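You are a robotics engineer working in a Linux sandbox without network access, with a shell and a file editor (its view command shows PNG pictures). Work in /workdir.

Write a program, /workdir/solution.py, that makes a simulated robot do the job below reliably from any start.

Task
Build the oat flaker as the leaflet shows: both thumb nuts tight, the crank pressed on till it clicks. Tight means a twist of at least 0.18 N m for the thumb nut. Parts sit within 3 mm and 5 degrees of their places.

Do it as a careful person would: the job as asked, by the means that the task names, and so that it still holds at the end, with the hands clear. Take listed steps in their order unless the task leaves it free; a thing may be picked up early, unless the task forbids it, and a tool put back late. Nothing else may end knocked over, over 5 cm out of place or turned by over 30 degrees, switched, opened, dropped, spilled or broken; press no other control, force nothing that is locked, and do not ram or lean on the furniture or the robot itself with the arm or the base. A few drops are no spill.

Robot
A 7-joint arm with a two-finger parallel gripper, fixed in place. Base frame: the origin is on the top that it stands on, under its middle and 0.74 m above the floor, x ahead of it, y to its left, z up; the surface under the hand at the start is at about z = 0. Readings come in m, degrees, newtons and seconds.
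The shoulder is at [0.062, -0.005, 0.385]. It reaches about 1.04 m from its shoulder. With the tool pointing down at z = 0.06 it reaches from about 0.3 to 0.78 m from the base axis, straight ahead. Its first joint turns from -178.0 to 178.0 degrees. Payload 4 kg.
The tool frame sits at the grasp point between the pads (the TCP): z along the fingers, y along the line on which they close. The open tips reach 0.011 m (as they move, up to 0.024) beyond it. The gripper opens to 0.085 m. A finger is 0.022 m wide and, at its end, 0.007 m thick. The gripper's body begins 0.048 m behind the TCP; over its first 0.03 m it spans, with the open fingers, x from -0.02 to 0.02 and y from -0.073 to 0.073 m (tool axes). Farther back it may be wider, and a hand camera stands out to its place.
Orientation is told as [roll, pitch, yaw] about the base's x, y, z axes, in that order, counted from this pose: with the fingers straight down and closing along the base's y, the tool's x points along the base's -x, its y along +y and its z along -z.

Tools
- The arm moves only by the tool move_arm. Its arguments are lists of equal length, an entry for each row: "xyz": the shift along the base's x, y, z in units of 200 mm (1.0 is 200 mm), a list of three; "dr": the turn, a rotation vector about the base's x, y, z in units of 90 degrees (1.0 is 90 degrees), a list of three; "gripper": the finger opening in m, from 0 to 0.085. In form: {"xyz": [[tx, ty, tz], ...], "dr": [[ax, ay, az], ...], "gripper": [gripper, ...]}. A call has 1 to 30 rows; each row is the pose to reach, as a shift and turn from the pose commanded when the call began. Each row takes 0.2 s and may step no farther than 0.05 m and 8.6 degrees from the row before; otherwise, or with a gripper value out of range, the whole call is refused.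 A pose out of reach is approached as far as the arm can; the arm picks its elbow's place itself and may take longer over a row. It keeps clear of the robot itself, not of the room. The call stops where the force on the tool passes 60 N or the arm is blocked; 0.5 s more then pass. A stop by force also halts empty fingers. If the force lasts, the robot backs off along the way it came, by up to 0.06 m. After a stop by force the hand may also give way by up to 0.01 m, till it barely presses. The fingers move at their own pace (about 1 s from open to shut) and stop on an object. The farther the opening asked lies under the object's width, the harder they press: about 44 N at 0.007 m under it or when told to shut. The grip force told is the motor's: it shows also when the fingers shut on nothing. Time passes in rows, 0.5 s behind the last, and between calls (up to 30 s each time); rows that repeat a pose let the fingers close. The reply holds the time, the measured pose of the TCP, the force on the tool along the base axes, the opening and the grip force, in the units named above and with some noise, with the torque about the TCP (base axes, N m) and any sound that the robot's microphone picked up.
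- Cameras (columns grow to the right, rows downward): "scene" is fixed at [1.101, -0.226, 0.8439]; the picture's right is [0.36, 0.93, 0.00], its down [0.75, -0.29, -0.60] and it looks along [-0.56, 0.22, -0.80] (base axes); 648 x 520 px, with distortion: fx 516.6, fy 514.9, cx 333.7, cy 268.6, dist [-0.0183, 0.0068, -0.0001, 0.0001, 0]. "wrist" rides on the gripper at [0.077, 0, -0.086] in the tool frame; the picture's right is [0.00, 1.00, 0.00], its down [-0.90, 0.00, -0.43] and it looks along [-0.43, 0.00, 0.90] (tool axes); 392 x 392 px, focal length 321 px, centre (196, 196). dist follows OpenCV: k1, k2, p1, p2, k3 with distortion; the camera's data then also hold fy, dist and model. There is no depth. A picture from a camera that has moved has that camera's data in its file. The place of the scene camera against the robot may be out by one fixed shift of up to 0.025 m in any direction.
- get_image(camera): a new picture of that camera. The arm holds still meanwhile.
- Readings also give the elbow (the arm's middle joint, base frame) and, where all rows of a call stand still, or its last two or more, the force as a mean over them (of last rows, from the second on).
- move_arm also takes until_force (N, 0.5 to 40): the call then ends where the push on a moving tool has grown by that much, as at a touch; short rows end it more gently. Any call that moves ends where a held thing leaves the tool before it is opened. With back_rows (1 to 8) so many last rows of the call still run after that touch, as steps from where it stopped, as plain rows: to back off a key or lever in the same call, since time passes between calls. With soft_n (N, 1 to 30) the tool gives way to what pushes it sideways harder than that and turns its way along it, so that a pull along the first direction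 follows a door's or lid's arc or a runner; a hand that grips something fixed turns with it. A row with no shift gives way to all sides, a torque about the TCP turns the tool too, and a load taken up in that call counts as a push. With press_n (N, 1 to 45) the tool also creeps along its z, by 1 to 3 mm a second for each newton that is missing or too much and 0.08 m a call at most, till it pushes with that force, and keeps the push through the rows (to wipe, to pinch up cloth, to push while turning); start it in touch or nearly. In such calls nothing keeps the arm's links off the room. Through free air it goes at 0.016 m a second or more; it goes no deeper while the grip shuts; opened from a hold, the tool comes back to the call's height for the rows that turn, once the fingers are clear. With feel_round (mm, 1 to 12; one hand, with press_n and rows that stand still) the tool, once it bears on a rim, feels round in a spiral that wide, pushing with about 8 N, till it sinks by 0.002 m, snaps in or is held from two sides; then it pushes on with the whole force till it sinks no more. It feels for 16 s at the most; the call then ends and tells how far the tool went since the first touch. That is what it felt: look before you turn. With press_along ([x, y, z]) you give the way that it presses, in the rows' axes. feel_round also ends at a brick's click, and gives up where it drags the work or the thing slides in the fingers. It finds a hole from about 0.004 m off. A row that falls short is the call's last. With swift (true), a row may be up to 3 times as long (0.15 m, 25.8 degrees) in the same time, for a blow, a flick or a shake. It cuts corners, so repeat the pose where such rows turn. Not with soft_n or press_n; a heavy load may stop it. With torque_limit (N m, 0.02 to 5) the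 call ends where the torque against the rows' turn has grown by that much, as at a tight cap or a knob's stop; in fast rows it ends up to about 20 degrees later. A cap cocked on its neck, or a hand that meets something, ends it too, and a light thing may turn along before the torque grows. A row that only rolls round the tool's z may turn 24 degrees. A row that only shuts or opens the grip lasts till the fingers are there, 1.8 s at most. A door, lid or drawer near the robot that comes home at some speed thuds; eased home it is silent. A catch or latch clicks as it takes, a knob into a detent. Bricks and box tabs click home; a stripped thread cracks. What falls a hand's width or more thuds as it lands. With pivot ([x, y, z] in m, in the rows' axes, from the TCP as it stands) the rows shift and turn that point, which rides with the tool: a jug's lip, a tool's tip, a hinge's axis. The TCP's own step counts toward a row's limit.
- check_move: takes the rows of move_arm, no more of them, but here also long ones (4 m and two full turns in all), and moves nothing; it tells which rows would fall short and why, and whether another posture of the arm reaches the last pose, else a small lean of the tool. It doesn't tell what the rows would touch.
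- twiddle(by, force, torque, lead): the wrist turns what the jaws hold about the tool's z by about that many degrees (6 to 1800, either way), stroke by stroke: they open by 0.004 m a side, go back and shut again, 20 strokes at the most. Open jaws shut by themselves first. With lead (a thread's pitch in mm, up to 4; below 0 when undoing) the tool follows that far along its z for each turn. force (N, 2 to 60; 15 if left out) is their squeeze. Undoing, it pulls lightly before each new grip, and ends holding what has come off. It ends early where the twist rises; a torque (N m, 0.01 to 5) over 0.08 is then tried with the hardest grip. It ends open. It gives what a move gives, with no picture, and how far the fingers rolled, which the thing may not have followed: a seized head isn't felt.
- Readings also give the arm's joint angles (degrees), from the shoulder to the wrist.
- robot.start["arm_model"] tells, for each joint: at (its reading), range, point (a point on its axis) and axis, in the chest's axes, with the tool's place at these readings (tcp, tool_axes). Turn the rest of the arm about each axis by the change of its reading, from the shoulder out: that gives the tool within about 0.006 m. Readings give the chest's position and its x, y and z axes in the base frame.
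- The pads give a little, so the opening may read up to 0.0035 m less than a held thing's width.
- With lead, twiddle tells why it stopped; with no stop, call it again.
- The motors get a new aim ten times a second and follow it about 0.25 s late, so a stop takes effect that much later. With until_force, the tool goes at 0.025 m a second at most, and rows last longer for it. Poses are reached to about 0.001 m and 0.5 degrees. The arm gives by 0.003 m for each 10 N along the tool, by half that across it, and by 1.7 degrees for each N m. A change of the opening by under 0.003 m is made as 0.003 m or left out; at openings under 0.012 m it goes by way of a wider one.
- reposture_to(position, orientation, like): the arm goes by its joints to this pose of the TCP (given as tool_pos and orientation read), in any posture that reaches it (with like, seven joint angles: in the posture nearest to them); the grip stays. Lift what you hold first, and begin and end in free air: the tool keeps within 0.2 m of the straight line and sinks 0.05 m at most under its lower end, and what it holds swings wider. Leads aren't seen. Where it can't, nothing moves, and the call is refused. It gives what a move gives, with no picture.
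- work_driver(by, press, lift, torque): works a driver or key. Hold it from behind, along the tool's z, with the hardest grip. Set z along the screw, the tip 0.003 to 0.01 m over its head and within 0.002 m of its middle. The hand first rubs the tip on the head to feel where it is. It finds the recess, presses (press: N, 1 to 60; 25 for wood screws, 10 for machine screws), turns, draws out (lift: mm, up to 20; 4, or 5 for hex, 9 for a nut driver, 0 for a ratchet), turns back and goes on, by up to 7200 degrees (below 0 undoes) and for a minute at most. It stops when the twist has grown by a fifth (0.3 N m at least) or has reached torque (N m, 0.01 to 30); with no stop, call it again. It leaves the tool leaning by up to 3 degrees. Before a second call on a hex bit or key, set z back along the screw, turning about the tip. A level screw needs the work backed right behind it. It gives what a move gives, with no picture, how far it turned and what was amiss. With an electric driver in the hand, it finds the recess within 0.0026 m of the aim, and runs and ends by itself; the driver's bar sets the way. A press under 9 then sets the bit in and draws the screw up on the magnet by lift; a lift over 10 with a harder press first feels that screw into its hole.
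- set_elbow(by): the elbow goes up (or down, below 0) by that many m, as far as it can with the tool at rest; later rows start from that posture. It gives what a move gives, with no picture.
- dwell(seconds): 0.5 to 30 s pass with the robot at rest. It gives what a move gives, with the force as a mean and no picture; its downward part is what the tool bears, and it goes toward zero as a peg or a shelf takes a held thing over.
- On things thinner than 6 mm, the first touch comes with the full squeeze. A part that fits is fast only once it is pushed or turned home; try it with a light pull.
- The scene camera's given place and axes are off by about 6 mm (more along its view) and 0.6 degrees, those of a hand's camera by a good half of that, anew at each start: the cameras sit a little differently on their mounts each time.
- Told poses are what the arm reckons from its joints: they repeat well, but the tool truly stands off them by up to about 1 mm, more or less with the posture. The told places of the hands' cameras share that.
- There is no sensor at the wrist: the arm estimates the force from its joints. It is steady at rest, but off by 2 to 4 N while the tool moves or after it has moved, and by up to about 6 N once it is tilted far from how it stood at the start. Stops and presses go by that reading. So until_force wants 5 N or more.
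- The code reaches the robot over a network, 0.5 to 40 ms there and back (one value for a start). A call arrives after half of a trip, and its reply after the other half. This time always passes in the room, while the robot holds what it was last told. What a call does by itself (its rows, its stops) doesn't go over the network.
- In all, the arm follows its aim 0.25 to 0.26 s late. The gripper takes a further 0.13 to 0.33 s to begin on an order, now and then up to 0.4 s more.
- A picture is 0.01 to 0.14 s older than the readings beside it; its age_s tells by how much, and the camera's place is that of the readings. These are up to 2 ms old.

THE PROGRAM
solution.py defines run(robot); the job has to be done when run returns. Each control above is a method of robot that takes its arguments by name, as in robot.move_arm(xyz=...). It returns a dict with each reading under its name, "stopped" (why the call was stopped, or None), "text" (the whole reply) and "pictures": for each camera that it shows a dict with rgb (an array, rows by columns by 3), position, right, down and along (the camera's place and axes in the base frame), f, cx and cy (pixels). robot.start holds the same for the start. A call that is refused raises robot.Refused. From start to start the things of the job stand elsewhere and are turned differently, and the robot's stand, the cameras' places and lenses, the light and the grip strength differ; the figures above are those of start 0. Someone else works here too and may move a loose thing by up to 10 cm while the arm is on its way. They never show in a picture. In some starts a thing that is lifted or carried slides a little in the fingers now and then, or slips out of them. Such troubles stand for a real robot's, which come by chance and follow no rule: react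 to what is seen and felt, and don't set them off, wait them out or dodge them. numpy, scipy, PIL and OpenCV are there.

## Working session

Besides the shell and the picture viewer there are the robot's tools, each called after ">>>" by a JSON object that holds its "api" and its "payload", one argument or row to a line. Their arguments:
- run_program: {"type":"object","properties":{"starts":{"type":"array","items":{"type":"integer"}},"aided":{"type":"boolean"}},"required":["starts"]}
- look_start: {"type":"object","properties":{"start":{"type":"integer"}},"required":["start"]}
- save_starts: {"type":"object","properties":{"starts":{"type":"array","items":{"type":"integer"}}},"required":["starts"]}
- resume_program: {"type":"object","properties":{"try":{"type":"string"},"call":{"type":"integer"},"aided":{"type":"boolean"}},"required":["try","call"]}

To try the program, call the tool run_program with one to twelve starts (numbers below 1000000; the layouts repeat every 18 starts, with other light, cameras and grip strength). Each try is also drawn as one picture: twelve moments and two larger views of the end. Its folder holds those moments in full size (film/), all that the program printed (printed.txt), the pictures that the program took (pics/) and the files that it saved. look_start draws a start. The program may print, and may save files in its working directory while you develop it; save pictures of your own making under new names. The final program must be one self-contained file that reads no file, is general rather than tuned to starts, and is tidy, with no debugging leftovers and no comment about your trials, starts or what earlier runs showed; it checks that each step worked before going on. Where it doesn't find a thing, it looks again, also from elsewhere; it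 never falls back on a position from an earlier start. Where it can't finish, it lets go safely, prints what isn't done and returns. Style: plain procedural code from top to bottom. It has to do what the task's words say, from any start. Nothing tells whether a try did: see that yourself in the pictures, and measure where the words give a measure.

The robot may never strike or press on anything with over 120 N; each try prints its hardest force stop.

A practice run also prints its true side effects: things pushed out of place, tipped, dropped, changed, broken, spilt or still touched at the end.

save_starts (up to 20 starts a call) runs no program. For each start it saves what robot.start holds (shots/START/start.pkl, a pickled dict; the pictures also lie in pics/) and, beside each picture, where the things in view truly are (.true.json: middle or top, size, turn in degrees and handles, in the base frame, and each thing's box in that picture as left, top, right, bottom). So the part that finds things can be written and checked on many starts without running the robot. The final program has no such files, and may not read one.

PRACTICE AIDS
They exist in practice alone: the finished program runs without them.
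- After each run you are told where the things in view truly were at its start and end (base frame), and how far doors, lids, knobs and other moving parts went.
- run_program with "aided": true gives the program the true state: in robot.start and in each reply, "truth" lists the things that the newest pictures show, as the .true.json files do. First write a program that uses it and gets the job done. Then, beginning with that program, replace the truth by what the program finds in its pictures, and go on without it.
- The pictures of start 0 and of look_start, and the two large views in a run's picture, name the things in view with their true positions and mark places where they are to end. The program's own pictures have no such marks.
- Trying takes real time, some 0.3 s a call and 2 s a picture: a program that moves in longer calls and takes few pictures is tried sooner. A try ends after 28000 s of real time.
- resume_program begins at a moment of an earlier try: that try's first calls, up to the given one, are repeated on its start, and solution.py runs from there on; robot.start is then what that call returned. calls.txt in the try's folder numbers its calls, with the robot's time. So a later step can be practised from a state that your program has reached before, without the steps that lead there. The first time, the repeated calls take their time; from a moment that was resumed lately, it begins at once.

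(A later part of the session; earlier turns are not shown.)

```bash
cd /workdir && cat src/40_camera.py src/50_fit.py
```

```text
# ---------------------------------------------------------------- pictures

def camera_pose(picture):
    axes = np.c_[picture["right"], picture["down"], picture["along"]]
    return pose(picture["position"], Rotation.from_matrix(axes).as_matrix())


def view_of(picture):
    rgb = cv2.GaussianBlur(picture["rgb"].astype(np.float32), (0, 0), 0.6)
    return {"told": camera_pose(picture), "rgb": rgb, "f": picture["f"],
            "centre": np.array([picture["cx"], picture["cy"]]) - 0.5, "size": np.array(rgb.shape[1::-1])}


def ramp(value, zero, one):
    return np.clip((value - zero) / (one - zero), 0, 1)


def board_places(view):
    """Where on the board's plane each pixel's ray ends, in the board's own frame."""
    eye = inverse(WORLD["board"]["T"]) @ eye_of(view)
    uv = np.stack(np.meshgrid(*map(np.arange, view["size"])), -1)
    rays = np.dstack([(uv - view["centre"]) / view["f"], np.ones(uv.shape[:2])]) @ eye[:3, :3].T
    return eye[:2, 3] + rays[..., :2] * (eye[2, 3] - BOARD_TOP) / np.maximum(-rays[..., 2:], 0.05)


def board_tones(view, tones):
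    """The board's own colour round each pixel of a view: it tells the light that falls there."""
    grid = np.mgrid[-0.4:0.4:81j, -0.1:0.1:21j, BOARD_TOP:BOARD_TOP:1j].reshape(3, -1).T
    grid = apply(WORLD["board"]["T"], grid)
    uv = pixels(view, grid)
    found = sample(tones, uv[None])[0]
    tint = found[:, :2] - found[:, 1:]
    good = in_picture(view, uv) & ~covered(view, grid, ("board",))
    known = STATE.setdefault("board tones", [])
    usual = np.median(known or (found[good] if good.any() else tones.reshape(-1, 3)), axis=0)
    good &= np.abs(tint - (usual[:2] - usual[1:])).max(1) < 0.13
    if good.sum() < 15:
        return usual
    known.append(np.median(found[good], axis=0))
    good &= found[:, 1] > known[-1][1] - 0.7
    cells = np.pad(np.where(good[:, None], found, np.nan).reshape(81, 21, 3), ((5, 5), (5, 5), (0, 0)), constant_values=np.nan)
    windows = np.lib.stride_tricks.sliding_window_view(cells, (11, 11), (0, 1)).reshape(81, 21, 3, -1)
    local = np.nanmedian(np.concatenate([windows, np.tile(known[-1][:, None], (81, 21, 1, 12))], axis=3), axis=3)
    return sample(local.astype(np.float32), np.clip((board_places(view) + (0.4, 0.1)) / 0.01, 0, (80, 20))[..., ::-1])


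def sort_colours(view):
    """How well each pixel suits each colour, judged against the board's blue; one map below the other."""
    tones = np.log(view["rgb"] + 10)
    red, light, blue = (tones - board_tones(view, tones)).transpose(2, 0, 1)
    orange, yellow, warm = red - light, light - blue, red - blue
    green = ramp(yellow - orange, 0.07, 0.2) * ramp(orange, 0.16, 0.08)
    woody = ramp(orange - 0.1 * yellow, 0.28, 0.34)
    grey = ramp(warm, 0.44, 0.34) * (1 - green)
    glare = ramp(view["rgb"][..., 0], 232, 246) * ramp(warm, 0.27, 0.35)
    ripple = cv2.morphologyEx(np.float32(light), cv2.MORPH_GRADIENT, np.ones((3, 3)))
    fluted = ramp(cv2.medianBlur(cv2.erode(cv2.blur(ripple, (3, 3)), np.ones((5, 5))), 5), 0.035, 0.07)
    maps = {"wood": woody * ramp(orange, 0.85, 0.7),
            "brass": (1 - woody) * ramp(orange, 0.1, 0.2)
            * np.maximum(glare, ramp(warm, 0.33, 0.43) * ramp(light + warm, 0.42, 0.68)),
            "green": green,
            "red": ramp(orange, 0.68, 0.9),
            "white": grey * ramp(warm, 0.1, 0.19) * ramp(light, -0.6, -0.25),
            "steel": grey * ramp(warm + 0.1 * np.clip(light, 0, 0.3) + 0.06 * fluted, 0.035, 0.095) * ramp(light, -0.9, -0.5),
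            "black": ramp(warm, 0.52, 0.38) * (1 - green) * ramp(light - 2 * np.clip(warm, -0.05, 0.1), -0.55, -0.85),
            "board": ramp(warm, 0.16, 0.06) * (1 - green) * ramp(light, -1.2, -0.8)}
    view["colours"] = np.vstack([maps[name] for name in COLOURS]).astype(np.float32)
    view["on board"] = np.float32((np.abs(board_places(view)) < (0.422, 0.114)).all(-1))


def snap():
    """A wrist picture, with where the tool stood for it."""
    view = view_of(STATE["robot"].get_image(camera="wrist")["pictures"]["wrist"])
    view.update(tool=view["told"] @ inverse(STATE["told mount"]), opening=width(), holding=())
    if STATE["held"]:
        view["holding"] = ((MODELS[STATE["held"]["kind"]], view["tool"] @ STATE["held"]["grip"]),)
    sort_colours(view)
    return view


def eye_of(view):
    return view["tool"] @ STATE["mount"] if "tool" in view else view["told"]


def project(view, points):
    """Pixels of points that are given in the camera's frame."""
    return points[..., :2] / np.maximum(points[..., 2:], 1e-3) * view["f"] + view["centre"]


def pixels(view, points):
    return project(view, apply(inverse(eye_of(view)), points))


def sample(image, uv, method=cv2.INTER_LINEAR):
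    uv = np.clip(uv, -1e4, 1e4).astype(np.float32)
    return cv2.remap(image, uv[..., 0], uv[..., 1], method)


def in_picture(view, uv, border=3):
    return ((uv > border) & (uv < view["size"] - 1 - border)).all(-1)


def board_in_scene(view):
    """The board's rough pose: the rectangle that is bluest against its surroundings, seen from above."""
    cell = 0.005
    xs = np.arange(-1.1, 1.1, cell)
    grid = np.stack(list(np.meshgrid(xs, xs)) + [np.full((len(xs), len(xs)), BOARD_TOP)], -1)
    uv = pixels(view, grid)
    rgb = sample(view["rgb"], uv) + 8
    seen = in_picture(view, uv).astype(np.float32)
    blue = np.clip(np.log(rgb[..., 2] / rgb[..., 0]), -0.5, 0.25) * seen
    best = (-np.inf, None)
    for yaw in range(0, 180, 2):
        warp = cv2.getRotationMatrix2D((len(xs) / 2, len(xs) / 2), yaw, 1)
        sums = [[cv2.boxFilter(cv2.warpAffine(a, warp, a.shape), -1, size, normalize=False, borderType=cv2.BORDER_CONSTANT)
                 for size in ((173, 49), (187, 63))] for a in (blue, seen)]
        (inner, outer), (inner_seen, outer_seen) = sums
        score = (inner / (inner_seen + 800) - (outer - inner) / (outer_seen - inner_seen + 300)) * np.sqrt(inner_seen + 1)
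        row, column = np.unravel_index(score.argmax(), score.shape)
        if score[row, column] > best[0]:
            at = cv2.invertAffineTransform(warp) @ (column, row, 1) * cell + xs[0]
            best = (score[row, column], pose((*at, 0), spin(Z, yaw)))
    return best[1]


def hidden(points, eye, skip=()):
    """Which of the points the known things hide from an eye."""
    result = np.zeros(len(points), bool)
    for name, thing in WORLD.items():
        if name not in skip and thing["kind"] not in ("table", "rest", "cradle", "unknown"):
            back = inverse(thing["T"])
            swell = -0.7 * MM if thing["kind"] == "board" else 0.4 * MM
            result |= blocked(MODELS[thing["kind"]], apply(back, points), apply(back, eye), swell)
    return result


def viewpoints(target, reach, slant, apart=(), skip=(), size=0.02):
    """Tool poses from which the camera sees a target at a distance and slant, the handiest first.

    Directions within 35 degrees of those in `apart` count as less good."""
    leans = [np.eye(3)] + [spin(heading(a), tilt) for tilt in (15, 28, 42) for a in range(0, 360, 45)]
    turns = np.array([lean @ spin(Z, yaw) @ TOOL_DOWN for lean in leans for yaw in range(0, 360, 20)])
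    ray = STATE["mount"][:3, :3] @ unit([0, -0.1, 1])
    tools = np.tile(np.eye(4), (len(turns), 1, 1))
    tools[:, :3, :3] = turns
    tools[:, :3, 3] = target - turns @ (STATE["mount"][:3, 3] + reach * ray)
    rays = turns @ ray
    q, ok = postures(tools)
    cost = (np.abs(np.degrees(np.arccos(-rays[:, 2])) - slant) / 15) ** 2 + 0.7 * np.abs(q - joints()).max(1)
    for other in apart:
        cost += 4 * np.maximum(0, 1 - np.degrees(np.arccos(np.clip(rays @ unit(other), -1, 1))) / 35)
    spots = target + size * np.array([ORIGIN, X, -X, Y, -Y])
    found = []
    for i in np.flatnonzero(ok)[np.argsort(cost[ok])]:
        if len(found) >= 3 and cost[i] > sorted(c for c, _ in found)[2]:
            break
        if clearance(carried(tools[i], width()), limit=0.02) > 0.015 and links_clear(q[i]):
            found.append((cost[i] + 8 * hidden(spots, apply(tools[i], STATE["mount"][:3, 3]), skip).mean(), i))
    return [tools[i] for _, i in sorted(found)[:3]]


def look(target, reach, slant, earlier=(), skip=(), size=0.02):
    """A picture of a target, from another side than the earlier views. None if no place serves."""
    apart = [target - eye_of(view)[:3, 3] for view in earlier]
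    for scale in (1, 1.25, 1.6):
        for T in viewpoints(target, reach * scale, slant, apart, skip, size):
            if travel(T):
                return snap()
    return None


# ---------------------------------------------------------------- fitting outlines

def covered(view, points, skip=()):
    """Which points are out of sight behind the known things, the fingers or what they hold."""
    eye = eye_of(view)[:3, 3]
    result = hidden(points, eye, skip)
    for shape, T in ((hand_shape(view["opening"])["model"], view["tool"]),) + view["holding"]:
        if id(shape) not in skip:
            result |= blocked(shape, apply(inverse(T), points), apply(inverse(T), eye), 1.2 * MM)
    return result


def outline(shape, T, view, skip):
    """The indices of a model's edge samples that a view shows, and which lie on its contour."""
    eye = apply(inverse(T), eye_of(view)[:3, 3])
    first, second = [((eye - shape["point"]) * shape[side]).sum(1) > 0 for side in ("first", "second")]
    index = np.flatnonzero(np.where(shape["crease"], first | second, first != second))
    index = index[in_picture(view, pixels(view, apply(T, shape["point"][index])), 5)]
    index = index[~blocked(shape, shape["point"][index], eye, -0.3 * MM)]
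    index = index[~covered(view, apply(T, shape["point"][index]), skip)]
    return index, ((first != second) | shape["rim"])[index]


def edge_offsets(shape, T, view, seen, reach):
    """How far (pixels) the picture's edges lie off a model's, with weights and derivatives.

    The derivatives are by the thing's pose and by the camera's mount."""
    index, contour = seen
    eye = eye_of(view)
    points = apply(inverse(eye) @ T, shape["point"][index])
    uv = project(view, points)
    if reach > 2:
        reach = round(reach * np.clip(0.33 / points[:, 2].mean(), 1, 2))
    along = project(view, apply(inverse(eye) @ T, shape["point"][index] + MM * shape["tangent"][index])) - uv
    length = np.linalg.norm(along, axis=1) * points[:, 2] / (view["f"] * MM)
    along = unit(along)
    across = np.c_[-along[:, 1], along[:, 0]]
    outward = shape["point"][index] + MM * (shape["first"][index] + shape["second"][index])
    across[((project(view, apply(inverse(eye) @ T, outward)) - uv) * across).sum(1) < 0] *= -1
    steps = np.arange(-2 * reach - 1, 2 * reach + 1.1, 0.5)
    rows = uv[:, None] + steps[:, None] * across[:, None]
    profile = sum(sample(view["rgb"], rows + k * along[:, None], cv2.INTER_CUBIC) for k in (-1, 0, 1)).clip(0) / 3 + 10
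    usual = profile.mean(1, keepdims=True)
    profile = 16 * np.sqrt(profile) if reach > 1.5 else 5.7 * np.sqrt(usual) * (profile / usual) ** 1.4
    slope = np.linalg.norm(profile[:, 2:] - profile[:, :-2], axis=2)
    left, middle, right = slope[:, :-2], slope[:, 1:-1], slope[:, 2:]
    peaks = (middle > left) * (middle >= right) * middle * np.exp(-0.5 * (steps[2:-2] / reach) ** 2)
    suits = np.ones_like(peaks)
    if reach > 1.5:
        rows = np.clip(rows[:, 2:-2], 3, view["size"] - 4) + shape["colour"][index, None, None] * (0, view["size"][1])
        inner, outer = [sample(view["colours"], rows + side * across[:, None]) for side in (-2.5, 2.5)]
        suits = 0.1 + np.clip(inner - outer, 0, 0.9) * (contour & ~shape["rim"][index])[:, None]
    best = np.arange(len(index)), (peaks * suits).argmax(1)
    bend = np.minimum(left[best] - 2 * middle[best] + right[best], -1e-6)
    offset = steps[2:-2][best[1]] + np.clip(0.25 * (left[best] - right[best]) / bend, -0.5, 0.5)
    worth = np.where(contour, 1, 0.3) * np.minimum(length, 1)
    strength = (peaks[best] > 0) * middle[best] ** 2 / (middle[best] ** 2 + 10 ** 2)
    weight = worth * strength * suits[best] / (1 + (offset / (0.6 * reach)) ** 2) ** 2
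    local = np.c_[across, -(across * points[:, :2]).sum(1) / points[:, 2]] * view["f"] / points[:, 2:]
    world = local @ eye[:3, :3].T
    return {"offset": offset, "weight": weight, "total": worth.sum(),
            "met": worth @ (ramp(np.abs(offset), 1.5, 0.6) * ramp(middle[best], 2, 7) * (peaks[best] > 0)),
            "by pose": np.c_[np.cross(shape["point"][index] @ T[:3, :3].T, world), world],
            "by mount": -np.c_[np.cross(points, local), local]}


def trust(turns, shifts, axes=np.eye(3)):
    """The weight of a guess that is good to so many degrees about, and mm along, the given axes."""
    spread = np.r_[np.radians(np.broadcast_to(turns, 3)), np.broadcast_to(shifts, 3) * MM]
    both = np.kron(np.eye(2), axes)
    return both @ np.diag(spread ** -2.0) @ both.T


def adjust(things, views, reaches, calibrate=False):
    """Moves things (kind, T, prior, skip), and the camera's mount if asked, until the edges agree.

    Each view may stand a little off its told place. Notes the share of each contour that was met."""
    slack = np.zeros((len(views), 3))
    guesses = [thing["T"] for thing in things]
    first = 6 + slack.size
    for count, reach in enumerate(reaches):
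        H = np.diag(np.r_[np.zeros(6), np.full(slack.size, (0.6 * MM) ** -2), np.zeros(6 * len(things))])
        H[:6, :6] = trust(1, 5) if calibrate else trust(1e-5, 1e-5)
        b = -H.diagonal() * np.r_[np.zeros(6), slack.ravel(), np.zeros(6 * len(things))]
        for k, thing in enumerate(things):
            shape, own = MODELS[thing["kind"]], slice(first + 6 * k, first + 6 * k + 6)
            H[own, own], b[own] = thing["prior"], thing["prior"] @ difference(guesses[k], thing["T"])
            if count % 3 == 0:
                thing["seen"] = [outline(shape, thing["T"], view, thing["skip"]) for view in views]
            met = total = 0
            for j, (view, seen) in enumerate(zip(views, thing["seen"])):
                if len(seen[0]):
                    e = edge_offsets(shape, shifted(thing["T"], slack[j]), view, seen, reach)
                    J = np.c_[e["by mount"], e["by pose"][:, 3:], e["by pose"]]
                    columns = np.r_[0:6, 6 + 3 * j:9 + 3 * j, own]
                    H[np.ix_(columns, columns)] += (J.T * e["weight"]) @ J
                    b[columns] += (J.T * e["weight"]) @ e["offset"]
                    met, total = met + e["met"], total + e["total"]
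            thing["met"] = met / (total + 3)
        step = np.linalg.solve(H, b)
        slack += step[6:first].reshape(-1, 3)
        if calibrate:
            STATE["mount"] = STATE["mount"] @ nudged(pose(), step[:6])
        for thing, own in zip(things, step[first:].reshape(-1, 6)):
            thing["T"] = nudged(thing["T"], own)


def colouring(kind, T, views, skip):
    """How far the faces of a model that the views show have its main colour, from 0 to 1."""
    shape = MODELS[kind]
    main = shape["patches"][2] == COLOURS.index(MAIN_COLOUR.get(kind, "board" if kind == "board" else "white"))
    points, areas, colours = [rows[main] for rows in shape["patches"]]
    good = total = 0
    for view in views:
        eye = apply(inverse(T), eye_of(view)[:3, 3])
        uv = pixels(view, apply(T, points))
        size = (unit(eye - points) * unit(areas)).sum(1).clip(0) * in_picture(view, uv)
        size *= ~blocked(shape, points, eye, -0.3 * MM) & ~covered(view, apply(T, points), skip)
        good += size @ sample(view["colours"], (uv + colours[:, None] * (0, view["size"][1]))[None])[0]
        total += size.sum()
    return good / (total + 1)


def fit(kind, T, views, skip=(), prior=trust(10, 10), reaches=(6, 4, 3, 2, 2, 1.5, 1.5, 1, 1)):
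    """Fits a model to the views: its pose, and how well edges and colours agree, from 0 to 1."""
    thing = {"kind": kind, "T": T, "prior": prior, "skip": skip}
    adjust([thing], views, reaches)
    return thing["T"], thing["met"] * min(1, 0.2 + 2 * colouring(kind, thing["T"], views, skip))


def calibrate(views, names):
    """Finds how the camera truly sits on the hand, together with the poses of the named things."""
    things = [dict(WORLD[name], prior=LEVEL if name == "board" else trust(5, 8), skip=(name,)) for name in names]
    adjust(things, views, (8, 6, 5, 4, 3, 2, 2, 1.5, 1.5, 1.5, 1, 1, 1), calibrate=True)
    for name, thing in zip(names, things):
        WORLD[name]["T"] = thing["T"]
```

```bash
cd /workdir && cat src/60_search.py
```

```text
# ---------------------------------------------------------------- finding things

# The directions of a part that may point down when it lies at rest; the usual one comes first.
UNDERSIDES = {"frame": [-Z], "scoop": [-Z, X, -X, Z], "bearing": [-Z, X, Z, Y], "keeper": [-Z, X, Y],
              "idle roller": [-Z], "drive roller": [-Z], "bridge": [-Z], "nut": [-Z, X, Z],
              "hopper": [-Z, unit([1, 0, -0.45]), Z], "lid": [-Z, unit([0.7, 0, 0.7])], "crank": [-Y, Y]}
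MAIN_COLOUR = {"frame": "wood", "hopper": "green", "scoop": "green", "crank": "red", "drive roller": "brass",
               "bridge": "wood", "lid": "wood", "nut": "brass", "keeper": "black", "bearing": "white",
               "idle roller": "steel"}
RANDOM = np.random.default_rng(0)


def evidence(view, colour, skip):
    """The colour maps from -1 (against) to 1 (for), and 0 where something else is known to be."""
    free = np.zeros(view["size"][::-1], np.uint8)
    free[2:-2, 2:-2] = 1
    known = [(MODELS[thing["kind"]], thing["T"]) for name, thing in WORLD.items()
             if thing["kind"] in MAIN_COLOUR and name not in skip]
    for shape, T in known + [(hand_shape(view["opening"])["model"], view["tool"]), *view["holding"]]:
        for s in shape["solids"] * (id(shape) not in skip):
            corners = apply(inverse(eye_of(view)) @ T, s["corners"])
            if corners[:, 2].max() > 0.02:
                corners[:, 2] = corners[:, 2].clip(0.02)
                cv2.fillConvexPoly(free, cv2.convexHull(np.round(project(view, corners)).astype(np.int32)), 0)
    maps = view["colours"].reshape(len(COLOURS), *free.shape)
    stands_out = 0.62 * view["on board"] * (1 - maps[COLOURS.index("board")])
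    maps = (2 * np.maximum(maps, np.maximum(maps[COLOURS.index(colour)], stands_out)) - 1) * cv2.erode(free, np.ones((3, 3)))
    return cv2.GaussianBlur(maps.reshape(view["colours"].shape), (0, 0), 1)


def silhouette_scores(shape, turns, middles, views, maps):
    """For many poses: how far the evidence is for a model within its silhouette and against it just outside."""
    points, areas, colours = shape["patches"]
    grow = 1 + 0.008 / np.ptp(shape["corners"], axis=0)
    points = np.float32(np.vstack([points - shape["middle"], (points - shape["middle"]) * grow]))
    areas, colours = np.float32(np.vstack([areas, areas * grow.prod() / grow])), np.tile(colours, 2)
    signs, shares = [np.repeat(pair, len(points) // 2) for pair in ((1.7, -0.7), (0.3, 0.7))]
    scores, totals = np.zeros((2, len(turns)))
    for view, image in zip(views, maps):
        back = inverse(eye_of(view))
        R = np.float32((back[:3, :3] @ turns).transpose(0, 2, 1))
        at = points @ R + np.float32(apply(back, middles))[:, None]
        size = np.maximum(0, -np.einsum("nij,nij->ni", areas @ R, at)) / at[..., 2].clip(0.05)
        uv = np.clip(project(view, at), 0, view["size"] - 1) + colours[:, None] * (0, view["size"][1])
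        said = sample(image, uv)
        scores += (size * said) @ signs
        totals += (size * (0.15 + 0.85 * np.abs(said))) @ shares
    return scores / (totals + 1e-9)


def floor_gaps(shape, turns, middles, count=150):
    """For many poses: how far a part is above the board, or above the table where the board isn't."""
    points = np.vstack([p[::1 + len(p) // count] for p in (shape["point"], shape["corners"])]) - shape["middle"]
    points = apply(inverse(WORLD["board"]["T"]), points @ turns.transpose(0, 2, 1) + middles[:, None])
    inside = 0.02 - np.linalg.norm(np.maximum(np.abs(points[..., :2]) - (0.41, 0.1), 0), axis=-1)
    return (points[..., 2] - BOARD_TOP * ramp(inside, 0, 2 * MM)).min(1)


def settled(shape, T):
    """The pose that a part would sink into from this one, by tilting alone."""
    R, middle, step = T[:3, :3], apply(T, shape["middle"]), 5
    axes = np.array([ORIGIN] + [heading(a) for a in range(0, 360, 15)])
    for _ in range(40):
        turns = Rotation.from_rotvec(axes * step, degrees=True).as_matrix() @ R
        gaps = floor_gaps(shape, turns, np.tile(middle, (len(axes), 1)), 600)
        R, step = turns[gaps.argmax()], step if gaps.max() > gaps[0] + 0.002 * MM else step / 2
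        if step < 0.1:
            break
    return pose(middle - gaps.max() * Z - R @ shape["middle"], R)


def search(kind, underside, centre, spread, views, maps, lean, lift, count=200):
    """The pose near a centre whose silhouette suits best, with that side down and leaning about so much.

    The part is kept `lift` above the floor, or at any height if that is None."""
    shape = MODELS[kind]
    level = Rotation.from_matrix(aligning(underside, -Z))
    turns = Rotation.from_rotvec(np.linspace(0, 360, count)[:, None] * Z, degrees=True) * level
    middles, wobble = np.tile(centre, (count, 1)), np.array([lean, lean, 14.0])
    for step in range(12 if lean else 8):
        changed = ((np.arange(count) >= 10) | (step == 0))[:, None]
        turns = Rotation.from_rotvec(RANDOM.normal(size=(count, 3)) * wobble * changed, degrees=True) * turns
        middles = middles + RANDOM.normal(size=(count, 3)) * spread * changed
        if lift is not None:
            middles[:, 2] += lift - floor_gaps(shape, turns.as_matrix(), middles)
        scores = silhouette_scores(shape, turns.as_matrix(), middles, views, maps)
        best = np.argsort(-scores)[np.arange(count) % 20]
        turns, middles, spread, wobble = turns[best], middles[best], (0.77 if lean else 0.68) * spread, 0.8 * wobble
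    R = turns[0].as_matrix()
    return pose(middles[0] - R @ shape["middle"], R), scores[best[0]]


def views_of(point, views):
    """The last few of the views that have the point in them."""
    return [view for view in views if in_picture(view, pixels(view, point), 0)][-5:]


def twins(kind, T):
    """A pose, and those that give nearly the same silhouette."""
    middle = pose(MODELS[kind]["middle"])
    changes = {"frame": [turn(Z, a) for a in (90, 180, 270)], "drive roller": [turn(Z, 180)], "scoop": [turn(Z, 180)],
               "bearing": [middle @ turn(Y, 180) @ inverse(middle)], "nut": [middle @ turn(Y, 180) @ inverse(middle)]}
    return [T] + [T @ change for change in changes.get(kind, ())]


def judge(name, kind, T, views, maps, prior, bonus):
    """Fits a guess and rates it by its edges and its silhouette; likely ways of lying count more."""
    shape = MODELS[kind]
    T, edges = fit(kind, T, views, (name,), prior)
    turns, middles = T[None, :3, :3], apply(T, shape["middle"])[None]
    quality = (edges + silhouette_scores(shape, turns, middles, views, maps)[0]) / 2
    usual = angle(T[:3, :3] @ UNDERSIDES[kind][0], -Z) < 45 or (kind == "keeper" and T[2, 2] < -0.7)
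    sunk = ramp(floor_gaps(shape, turns, middles)[0], -2 * MM, -6 * MM)
    return {"T": T, "quality": quality, "score": quality + bonus + 0.04 * usual - 0.1 * sunk}


NOTHING = {"T": None, "quality": 0, "score": 0}


def recognise(name, centre, views, spread=0.01, anywhere=False):
    """Tries each way that a part may lie near a point, and gives the best."""
    kind, views = KINDS[name], views_of(centre, views)
    if len(views) < 2:
        return NOTHING
    maps = [evidence(view, MAIN_COLOUR[kind], (name,)) for view in views]
    lifts = (8 * MM, 0) if kind == "bridge" else (0,)
    ways = [(side, 0, lift) for side in UNDERSIDES[kind] for lift in lifts]
    from_edge = np.abs(np.abs(apply(inverse(WORLD["board"]["T"]), centre)[:2]) - (0.43, 0.12)).min()
    if anywhere or kind == "frame" or from_edge < MODELS[kind]["radius"] + 2 * spread:
        ways += [(side, 2 if kind == "frame" else 14, None if anywhere else 0) for side in UNDERSIDES[kind]]
    results = [search(kind, side, centre, spread, views, maps, lean, lift) for side, lean, lift in ways]
    enough = max(0.15, max(score for _, score in results) - 0.2)
    judged = []
    if name in WORLD and np.linalg.norm(middle_of(name) - centre) < 0.015:
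        T = WORLD[name]["T"]
        upright = np.abs(T[2, :3]).max() > 0.999 or "roller" in kind
        results.append((T, 1))
        ways.append((Z, 0 if upright else 1, 0))
    for (found, score), (side, lean, _) in zip(results, ways):
        for T in twins(kind, found) if score > enough else ():
            if lean or kind == "frame" or np.abs(side).max() < 1:
                judged.append(judge(name, kind, T, views, maps, trust(8, 6), 0.1 * (kind == "frame")))
            else:
                judged.append(judge(name, kind, T, views, maps, trust((0.2, 0.2, 10), (10, 10, 0.3)), 0.1))
            if lean and kind != "frame":
                T = settled(MODELS[kind], judged[-1]["T"])
                if gap(T, judged[-1]["T"])[1] < 50:
                    judged.append(judge(name, kind, T, views, maps, trust((0.4, 0.4, 10), (10, 10, 0.4)), 0.08))
    return max(judged + [NOTHING], key=lambda result: result["score"])


def likely_places(name, kind, views, count):
    """Where on and round the board the views agree that a part's colour is."""
    shape, cell = MODELS[kind], 0.004
    us, vs = np.meshgrid(np.arange(-0.62, 0.62, cell), np.arange(-0.3, 0.3, cell))
    grid = apply(WORLD["board"]["T"], np.dstack([us, vs, np.full(us.shape, BOARD_TOP + min(shape["radius"] / 2, 0.05) - 0.006)]))
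    votes, voters = np.zeros(us.shape), np.full(us.shape, 0.5)
    for view in views:
        image = np.vsplit(evidence(view, MAIN_COLOUR[kind], (name,)), len(COLOURS))[COLOURS.index(MAIN_COLOUR[kind])]
        vote = sample(image, pixels(view, grid))
        votes, voters = votes + vote.clip(0), voters + np.abs(vote)
    size = {"frame": 0.035, "hopper": 0.015, "scoop": 0.018, "bridge": 0.015, "lid": 0.015}.get(kind, 0.007) / cell
    share = votes / voters
    peaks = cv2.GaussianBlur(share, (0, 0), size) - 0.8 * cv2.GaussianBlur(share, (0, 0), 2.5 * size)
    for other in ("leaflet", "stand"):
        if other in WORLD:
            peaks[distance(shape_of(other), apply(inverse(WORLD[other]["T"]), grid.reshape(-1, 3))).reshape(us.shape) < 0] = 0
    places = []
    while len(places) < count and peaks.max() > 0.06:
        places.append(grid.reshape(-1, 3)[peaks.argmax()])
        peaks[np.linalg.norm(grid - places[-1], axis=2) < max(0.03, 0.8 * shape["radius"])] = 0
    return places


def find(name, views):
    """Searches the views for a part; notes it if it is there."""
    kind, best = KINDS[name], NOTHING
    for place in likely_places(name, kind, views, 6):
        best = max(best, recognise(name, place, views), key=lambda result: result["score"])
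        if best["quality"] > 0.78:
            break
    if best["quality"] > 0.45:
        put(name, kind, best["T"])
    return best["quality"]


LEVEL = trust((0.01, 0.01, 5), (50, 50, 0.01))


def find_board(views):
    guesses = [WORLD["board"]["T"] @ pose(X * along) for along in (-0.03, 0, 0.03)]
    fits = [fit("board", T, views, ("board",), LEVEL, (18, 14, 10, 8, 6, 4, 3, 2, 1.5)) for T in guesses]
    put("board", "board", max(fits, key=lambda found: found[1])[0])
    for view in views:
        sort_colours(view)


def find_leaflet(views):
    """The leaflet stands along one side of the board: the side where green drawings show."""
    sheet = np.mgrid[-0.2:0.2:60j, 0.19:0.3:20j, 0:0:1j].reshape(3, -1).T
    sheet[:, 2] = 2 * (sheet[:, 1] - 0.19)
    sides = [WORLD["board"]["T"] @ turn(Z, a) for a in (0, 180)]
    green = np.zeros(2)
    for (k, side), view in itertools.product(enumerate(sides), views):
        uv = pixels(view, apply(side, sheet))
        shown = in_picture(view, uv) & ~covered(view, apply(side, sheet))
        green[k] += shown @ sample(view["colours"], (uv + (0, COLOURS.index("green") * view["size"][1]))[None])[0]
    fits = [fit("leaflet", sides[green.argmax()] @ pose((along, out, 0)), views, ("leaflet",), LEVEL, (12, 8, 5, 3, 2, 1.5))
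            for along in np.arange(-0.12, 0.13, 0.04) for out in (0.165, 0.195, 0.225)]
    put("leaflet", "leaflet", max(fits, key=lambda found: found[1])[0])
```

```bash
cd /workdir && cat src/70_grips.py
```

```text
# ---------------------------------------------------------------- grips

def cloud(xs, ys, zs):
    """Points a millimetre apart that fill a line or a rectangle."""
    spans = [np.arange(span[0], span[-1] + 0.01) for span in map(np.atleast_1d, (xs, ys, zs))]
    return np.stack(np.meshgrid(*spans), -1).reshape(-1, 3) * MM


def grips_on(kind, closing, approach, across, contact, spots, depths, pitches, offsets=(0,), cost=0.0):
    """Tool poses, in a part's frame, whose pads cover enough of the contact points (lengths in mm).

    The pads close along one axis; their tips go so deep past a spot, from a direction pitched about that axis."""
    found, shape, tip = [], MODELS[kind], tip_reach(across * MM)
    line_contact = (np.ptp(contact, axis=0) > 0).sum() == 1
    for side, spot, pitch, depth, offset in itertools.product((1, -1), spots, pitches, depths, offsets):
        z = spin(closing, pitch) @ approach
        R = np.c_[np.cross(side * closing, z), side * closing, z]
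        G = pose(np.array(spot) * MM + z * (depth * MM - tip) + R[:, 0] * offset * MM, R)
        on_pad = apply(inverse(G), contact)
        on_pad = on_pad[(np.abs(on_pad[:, 0]) < 10.01 * MM) & (on_pad[:, 2] < tip) & (on_pad[:, 2] > tip - 28 * MM)]
        size = len(on_pad) if line_contact else 0.8 * np.sqrt(len(on_pad))
        if size < 5:
            continue
        centre = on_pad.mean(0)
        if distance(hand_shape((across + 3) * MM)["whole"], apply(inverse(G), shape["skin"])).min() > 0.9 * MM:
            lever = np.linalg.norm(apply(G, centre) - shape["middle"])
            found.append({"G": G, "width": across * MM, "centre": centre,
                          "cost": cost + 10 / min(size, 14) + 25 * lever + 30 * abs(centre[0])})
    return found


def grips_of(kind):
    """All ways to hold a kind of part."""
    if "grips" in MODELS[kind]:
        return MODELS[kind]["grips"]
    around, upper = range(0, 360, 15), range(-60, 61, 15)
    if kind in ("bearing", "keeper"):
        high = 21 if kind == "bearing" else 12
        spots = [(0, y, high / 2) for y in (0, 18, 37)]
        top = cloud((-7, 7), (-47, 47), high / 2)
        top = top[(np.abs(np.abs(top[:, 1]) - 15.5 * MM) > 4.5 * MM) | (kind == "keeper")]
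        found = (grips_on(kind, X, -Z, 16, cloud(0, (-47, 47), (0.5, high)), spots, (high / 2 - 3, 0.5, -2), around)
                 + grips_on(kind, Z, X, high, top, spots, (5, 1, -2), around))
    elif kind == "scoop":
        found = grips_on(kind, X, -Z, 58, cloud(0, (-38, 38), (2, 35)), [(0, y, 28) for y in (0, 25, -25)],
                         (12, 4), range(-60, 61, 15))
        for y in (-41.6, 41.6):
            found += grips_on(kind, Y, -Z, 2.4, cloud((-24, 24), y, (16, 35.5)), [(0, y, 30)], (0.5, 8, -2),
                              range(-45, 46, 15), (0, 10, -10))
        for roll in (0, 15, -15, 30, -30):
            found += grips_on(kind, spin(Y, roll) @ X, spin(Y, roll) @ -Z, 15.8, cloud(0, (-59, -53), 20),
                              [(0, -58, 20)], (8,), upper, cost=1)
    elif kind == "bridge":
        found = grips_on(kind, Y, -Z, 48, cloud((-55, 55), 0, (0.5, 7.5)), [(x, 0, 4) for x in (0, 20, 40)],
                         (5, 2, 0), range(-45, 46, 15))
    elif kind == "nut":
        found = grips_on(kind, X, -Z, 25.4, cloud(0, 0, (4.4, 13.5)), [(0, 0, 9)], (5, 2.5, 0.5, -1), range(0, 181, 15),
                         (0, 5, -5, 8.5, -8.5))
    elif kind == "hopper":
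        found = grips_on(kind, X, -Z, 58, cloud(0, 0, (43, 65)), [(0, 0, 54)], (8, 2), range(0, 181, 15))
    elif kind == "lid":
        found = (grips_on(kind, X, -Z, 21.6, cloud(0, 0, (19.5, 30.5)), [(0, 0, 25)], (7, 3), range(0, 61, 15), (0, 4, -4))
                 + grips_on(kind, X, -Z, 58.6, cloud(0, 0, (6, 11)), [(0, 0, 8.5)], (4,), range(0, 181, 15), cost=1))
    elif kind == "crank":
        found = []
        for roll in (0, 15, -15, 165, 180, 195):
            found += grips_on(kind, spin(X, roll) @ Z, spin(X, roll) @ Y, 20, cloud((1, 20), 0, 0), [(3, 0, 0), (0, 0, 0)],
                              (6, 3), range(-45, 46, 15), (0, 2, -2))
    else:
        face = cloud(0, (-14, 14), (-14, 14))
        found = (grips_on(kind, X, -Z, 64, face[np.linalg.norm(face, axis=1) < 14 * MM], [(0, 0, 10)], (4.5,), (0,),
                          (0, 3.5, -3.5), cost=0.5)
                 + grips_on(kind, Y, -Z, 30, cloud((-31, 31), 0, 0), [(0, 0, 0)], (7,), range(-45, 46, 15)))
    MODELS[kind]["grips"] = {key: np.array([grip[key] for grip in found]) for key in found[0]}
    return MODELS[kind]["grips"]


def symmetries(kind):
    """The turns that leave a part looking as before."""
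    if kind in ROUND:
        return [turn(Z, a) for a in range(0, 360, 15)]
    if "roller" in kind:
        return [turn(X, a) @ turn(Z, b) for a in range(0, 360, 5) for b in (0, 180)[:1 + (kind == "idle roller")]]
    same = [turn(Z, a) for a in (0, 180)[:1 + (kind in ("bearing", "keeper", "bridge"))]]
    if kind in ("keeper", "bridge"):
        same += [pose(2 * MODELS[kind]["middle"]) @ turn(Y, 180) @ T for T in same]
    return same


def hand_clearance(tools, opening, skip=(), extra=(), limit=0.01):
    """The least distance between the hand, at any of the tool poses, and the known and extra things."""
    hand = hand_shape(opening)
    tools = np.reshape(tools, (-1, 4, 4))
    least = clearance(hand["fine"] @ tools[:, :3, :3].transpose(0, 2, 1) + tools[:, None, :3, 3], skip, limit)
    things = [(thing["kind"], thing["T"]) for name, thing in WORLD.items() if name not in skip] + list(extra)
    for (kind, T), tool_pose in itertools.product(things, tools):
        shape, relative = MODELS[kind], inverse(tool_pose) @ T
        if least > 0 and "skin" in shape and distance(hand["whole"], apply(relative, [shape["middle"]]))[0] < shape["radius"]:
            least = min(least, distance(hand["whole"], apply(relative, shape["skin"])).min())
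    return least


# ---------------------------------------------------------------- planning how to get a part to its seat

BACK_OFF = 0.05
FLOOR = ("table", "board")


def stop_at(kind, T, cost=0.0, seat=None, rolls=(0,)):
    """A pose where a part is taken or left, with the tool's pose and a first cost for each grip there.

    A narrow part may be taken with the hand rolled against it: the pads then turn it straight."""
    grips = grips_of(kind)
    tools = (T @ np.array(symmetries(kind)))[:, None] @ grips["G"]
    costs = np.full(tools.shape[:2], cost)
    centres = np.array([pose(centre) for centre in grips["centre"]])
    tools = np.concatenate([tools @ centres @ turn(X, roll) @ np.linalg.inv(centres) for roll in rolls])
    costs = np.concatenate([costs + np.where(grips["width"] < 0.022, abs(roll) / 4, np.inf if roll else 0) for roll in rolls])
    tilt = np.degrees(np.arccos(np.clip(-tools[..., 2, 2], -1, 1)))
    lowest = (tools[..., 2, 3] + tip_reach(grips["width"]) * tools[..., 2, 2] - 0.011 * np.abs(tools[..., 2, 0])
              - (grips["width"] / 2 + 0.007) * np.abs(tools[..., 2, 1]))
    floor = BOARD_TOP if apply(T, MODELS[kind]["corners"])[:, 2].min() > BOARD_TOP - MM else 0
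    costs += (tilt / 40) ** 2 + 1.5 * tools[..., 2, 0].clip(-1, 0) ** 2
    costs[(tilt > 92) | (lowest < floor + MM)] = np.inf
    if seat and kind == "nut":
        costs[:, (grips["G"][:, 2, 2] > -0.999) | (np.abs(grips["centre"][:, 0]) > MM)] = np.inf
    open_ = np.isfinite(costs)
    if open_.any():
        q, ok = postures(tools[open_])
        costs[open_] += np.where(ok, 0.12 * (q[:, 4] ** 2 + q[:, 6] ** 2) + 3 * (0.7 - q[:, 3]).clip(0) ** 2
                                 + 2 * q[:, 2] ** 2, np.inf)
    return {"T": T, "tools": tools, "costs": costs, "openings": {}, "seat": seat}


def way_in(T, seat):
    """The tool poses that lead to a tool pose: along the fingers, or along a seat's path."""
    if seat is None:
        return [shifted(T, -BACK_OFF * T[:3, 2]), T]
    return [shifted(T, shift) for shift in seat["path"]] + [T]


def try_out(name, kind, stop, variant, grip):
    """What the tightness of the room costs for one grip at one stop, and how wide to open there."""
    T, across, seat = stop["tools"][variant, grip], grips_of(kind)["width"][grip], stop["seat"]
    if clearance(apply(T, hand_shape(across + 6 * MM)["fine"]), (name,), 2 * MM) < MM:
        return np.inf, None
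    ins, outs = way_in(T, seat), way_in(T, None)
    paths = [np.concatenate([line(a, b, 0.02) for a, b in zip(way, way[1:])]) for way in (ins, outs, [T, shifted(T, 0.04 * Z)])]
    q, ok = postures(ins[0])
    if not ok[0] or not line_reachable(np.concatenate(paths), q[0]):
        return np.inf, None
    others = [other for other in WORLD if other not in FLOOR]
    if hand_clearance(T, across, others) < 1.2 * MM:
        return np.inf, None
    best = (np.inf, None)
    for play in (3 * MM,) if seat else (7 * MM, 4 * MM):
        opening = min(0.085, max(0.0125, across + 2 * play))
        room = hand_clearance(paths[1], opening, FLOOR + (name,))
        if room < MM or hand_clearance(paths[1], opening, others, [(kind, stop["T"])]) < MM:
            continue
        if seat:
            room = min(room, hand_clearance(paths[0], across, (name,)))
            load = apply(inverse(T) @ stop["T"], MODELS[kind]["skin"])
            if clearance(np.array([apply(at, load) for at in paths[0]]), (name, "frame")) < 2 * MM:
                continue
        if room >= MM:
            best = min(best, (3.5 * max(0, 1 - room / (7 * MM)) ** 2 + 0.6 * (play == 4 * MM), opening))
            if room > 6 * MM:
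                break
    return best


def chosen(kind, stop, variant, grip):
    T = stop["tools"][variant, grip]
    return {"tool": T, "part": T @ inverse(grips_of(kind)["G"][grip]), "opening": stop["openings"][variant, grip],
            "seat": stop["seat"]}


def best_stop(name, stops, grip):
    """The cheapest of the stops at which the hand can leave a part that it holds by a given grip."""
    options = sorted((cost, k, variant) for k, stop in enumerate(stops) for variant, cost in enumerate(stop["costs"][:, grip]))
    for cost, k, variant in options:
        if np.isfinite(cost):
            cost, stops[k]["openings"][variant, grip] = try_out(name, KINDS[name], stops[k], variant, grip)
            if np.isfinite(cost):
                return chosen(KINDS[name], stops[k], variant, grip)
    return None


def cheapest_plan(name, kind, first, between, seats):
    """The first transfer on the cheapest way from a stop to one of the seats, by any of the stops between."""
    stops = [first] + between + seats
    grip_costs = grips_of(kind)["cost"] + 2.5
    table = np.array([stop["costs"].min(0) for stop in stops])
    for _ in range(1500):
        remaining = np.r_[np.full(1 + len(between), np.inf), np.zeros(len(seats))]
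        for _ in range(4):
            onward = table[1:] + remaining[1:, None]
            total = table[:1 + len(between)] + grip_costs + onward.min(0)
            remaining[:1 + len(between)] = total.min(1)
        if not np.isfinite(remaining[0]):
            return None
        steps, here = [], 0
        while here <= len(between) and len(steps) < 8:
            grip = total[here].argmin()
            steps += [(here, grip), (1 + onward[:, grip].argmin(), grip)]
            here = steps[-1][0]
        steps = [(k, stops[k]["costs"][:, grip].argmin(), grip) for k, grip in steps]
        untried = [(k, variant, grip) for k, variant, grip in steps if (variant, grip) not in stops[k]["openings"]]
        if not untried:
            take, leave = [chosen(kind, stops[k], variant, grip) for k, variant, grip in steps[:2]]
            grips, grip = grips_of(kind), steps[0][2]
            hold = {"index": grip, "grip": inverse(grips["G"][grip]), "width": grips["width"][grip],
                    "centre": grips["centre"][grip]}
            return {"take": take, "leave": leave, "hold": hold, "cost": remaining[0], "transfers": len(steps) // 2}
        for k, variant, grip in untried:
            cost, stops[k]["openings"][variant, grip] = try_out(name, kind, stops[k], variant, grip)
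            stops[k]["costs"][variant, grip] += cost
            table[k, grip] = stops[k]["costs"][:, grip].min()
    return None


def free_spots(name):
    """Places on the board with room round them and within easy reach, the best first."""
    spots = apply(WORLD["board"]["T"], np.mgrid[-0.38:0.38:39j, -0.07:0.07:8j, BOARD_TOP:BOARD_TOP:1j].reshape(3, -1).T)
    room = np.array([clearance(spot + np.outer((0.005, 0.06), Z), FLOOR + (name,), 0.11) for spot in spots])
    merit = np.where(room > min(0.04, MODELS[KINDS[name]]["radius"] + 0.012), room, -np.inf)
    merit -= 0.25 * np.abs(np.linalg.norm(spots, axis=1) - 0.52)
    best = []
    while len(best) < 3 and np.isfinite(merit.max()):
        best.append(spots[merit.argmax()])
        merit[np.linalg.norm(spots - best[-1], axis=1) < 0.07] = -np.inf
    return best


def resting_stops(name, spot):
    """The poses in which a part can be left at a spot, to be taken again by another grip."""
    kind, stops = KINDS[name], []
    shape = MODELS[kind]
    for side in UNDERSIDES[kind]:
        upright_round = kind in ROUND and abs(side[2]) == 1
        for yaw in range(0, 360, 360 if upright_round else 30) if np.abs(side).max() == 1 else ():
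            R = spin(Z, yaw) @ aligning(side, -Z)
            T = pose(spot - R @ shape["middle"], R)
            T = shifted(T, Z * (BOARD_TOP - apply(T, shape["corners"])[:, 2].min()))
            if clearance(apply(T, shape["skin"]), FLOOR + (name,)) > 8 * MM:
                stops.append(stop_at(kind, T))
    return stops


def plan_for(name):
    """How to take a part and where to leave it next: in one of the seats, or on the board in another pose."""
    kind = KINDS[name]
    rolls = (0, 8, -8, 15, -15, 22, -22, 30, -30) if kind in ("bearing", "keeper") else (0,)
    first = stop_at(kind, WORLD[name]["T"], rolls=rolls)
    goals = [stop_at(kind, seat["T"], seat["cost"], seat) for seat in seats_for(kind)]
    best = cheapest_plan(name, kind, first, [], goals)
    for spot in free_spots(name) if best is None or best["cost"] > 11 else ():
        plan = cheapest_plan(name, kind, first, resting_stops(name, spot), goals)
        if plan and (best is None or plan["cost"] < best["cost"]):
            best = plan
        if plan:
            break
    return best


# ---------------------------------------------------------------- the seats (mm, in the frame's axes)

def join(name, home, T):
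    """Makes a seated part one with the frame's model; T is its pose in the frame's axes."""
    STATE["seated"][name] = {"kind": KINDS[name], "home": home, "T": T}
    WORLD.pop(name, None)
    MODELS["frame"] = joined(MODELS["frame"], MODELS[KINDS[name]], T)


def nominal_seats(kind):
    """Where a kind of part belongs."""
    places = {"scoop": [(0, -6, 15.5)], "bearing": [(-42, 0, 71.2), (42, 0, 71.2)], "idle roller": [(0, 15.5, 87.3)],
              "drive roller": [(0, -15.5, 87.3)], "keeper": [(-42, 0, 92.2), (42, 0, 92.2)], "bridge": [(0, 0, 104.2)],
              "nut": [(-42, 0, 112.2), (42, 0, 112.2)], "hopper": [(0, 0, 105.2)], "lid": [(0, 0, 165.2)],
              "crank": [(63, -15.5, 87.3)]}
    return [pose(np.array(place) * MM) for place in places[kind]]


def seats_for(kind):
    """The free seats of a kind of part: where it is let go, and the shifts that lead there."""
    frame, seats = WORLD["frame"]["T"], []
    for home in nominal_seats(kind):
        if any(part["kind"] == kind and np.linalg.norm(home[:2, 3] - part["home"][:2, 3]) < 5 * MM for part in STATE["seated"].values()):
            continue
        above = 129 - home[2, 3] / MM
        if kind == "scoop":
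            ways = [(pose(), [(0, -out, 125), (0, -out, 20), (0, -out, 1.5), (0, 0, 1.5)], cost)
                    for out, cost in ((60, 0), (40, 1), (20, 2))]
        elif kind == "crank":
            ways = [(pose(7.5 * MM * X) @ turn(X, a), [(25, 0, 0), (12, 0, 0)], 0) for a in range(-120, 121, 30)]
        elif kind == "nut":
            ways = [(pose(12.8 * MM * Z), [(0, 0, 25), (0, 0, 5)], 0)]
        elif kind in ("hopper", "lid"):
            ways = [(pose(), [(0, 0, 40), (0, 0, 12)], 0)]
        elif "roller" in kind:
            ways = [(pose(high * MM * Z), [(0, 0, 70), (0, 0, 22)], 0.15 * high) for high in (0, 2.5)]
        else:
            ways = [(pose(high * MM * Z), [(0, 0, above + 20 - high), (0, 0, above - high)], 0.15 * high)
                    for high in ((0, 3, 5.5) if kind == "keeper" else (0,))]
        for change, path, cost in ways:
            seats.append({"home": home, "T": frame @ home @ change, "cost": cost, "shifts": np.array(path) * MM,
                          "path": np.array(path) * MM @ frame[:3, :3].T})
    return seats
```

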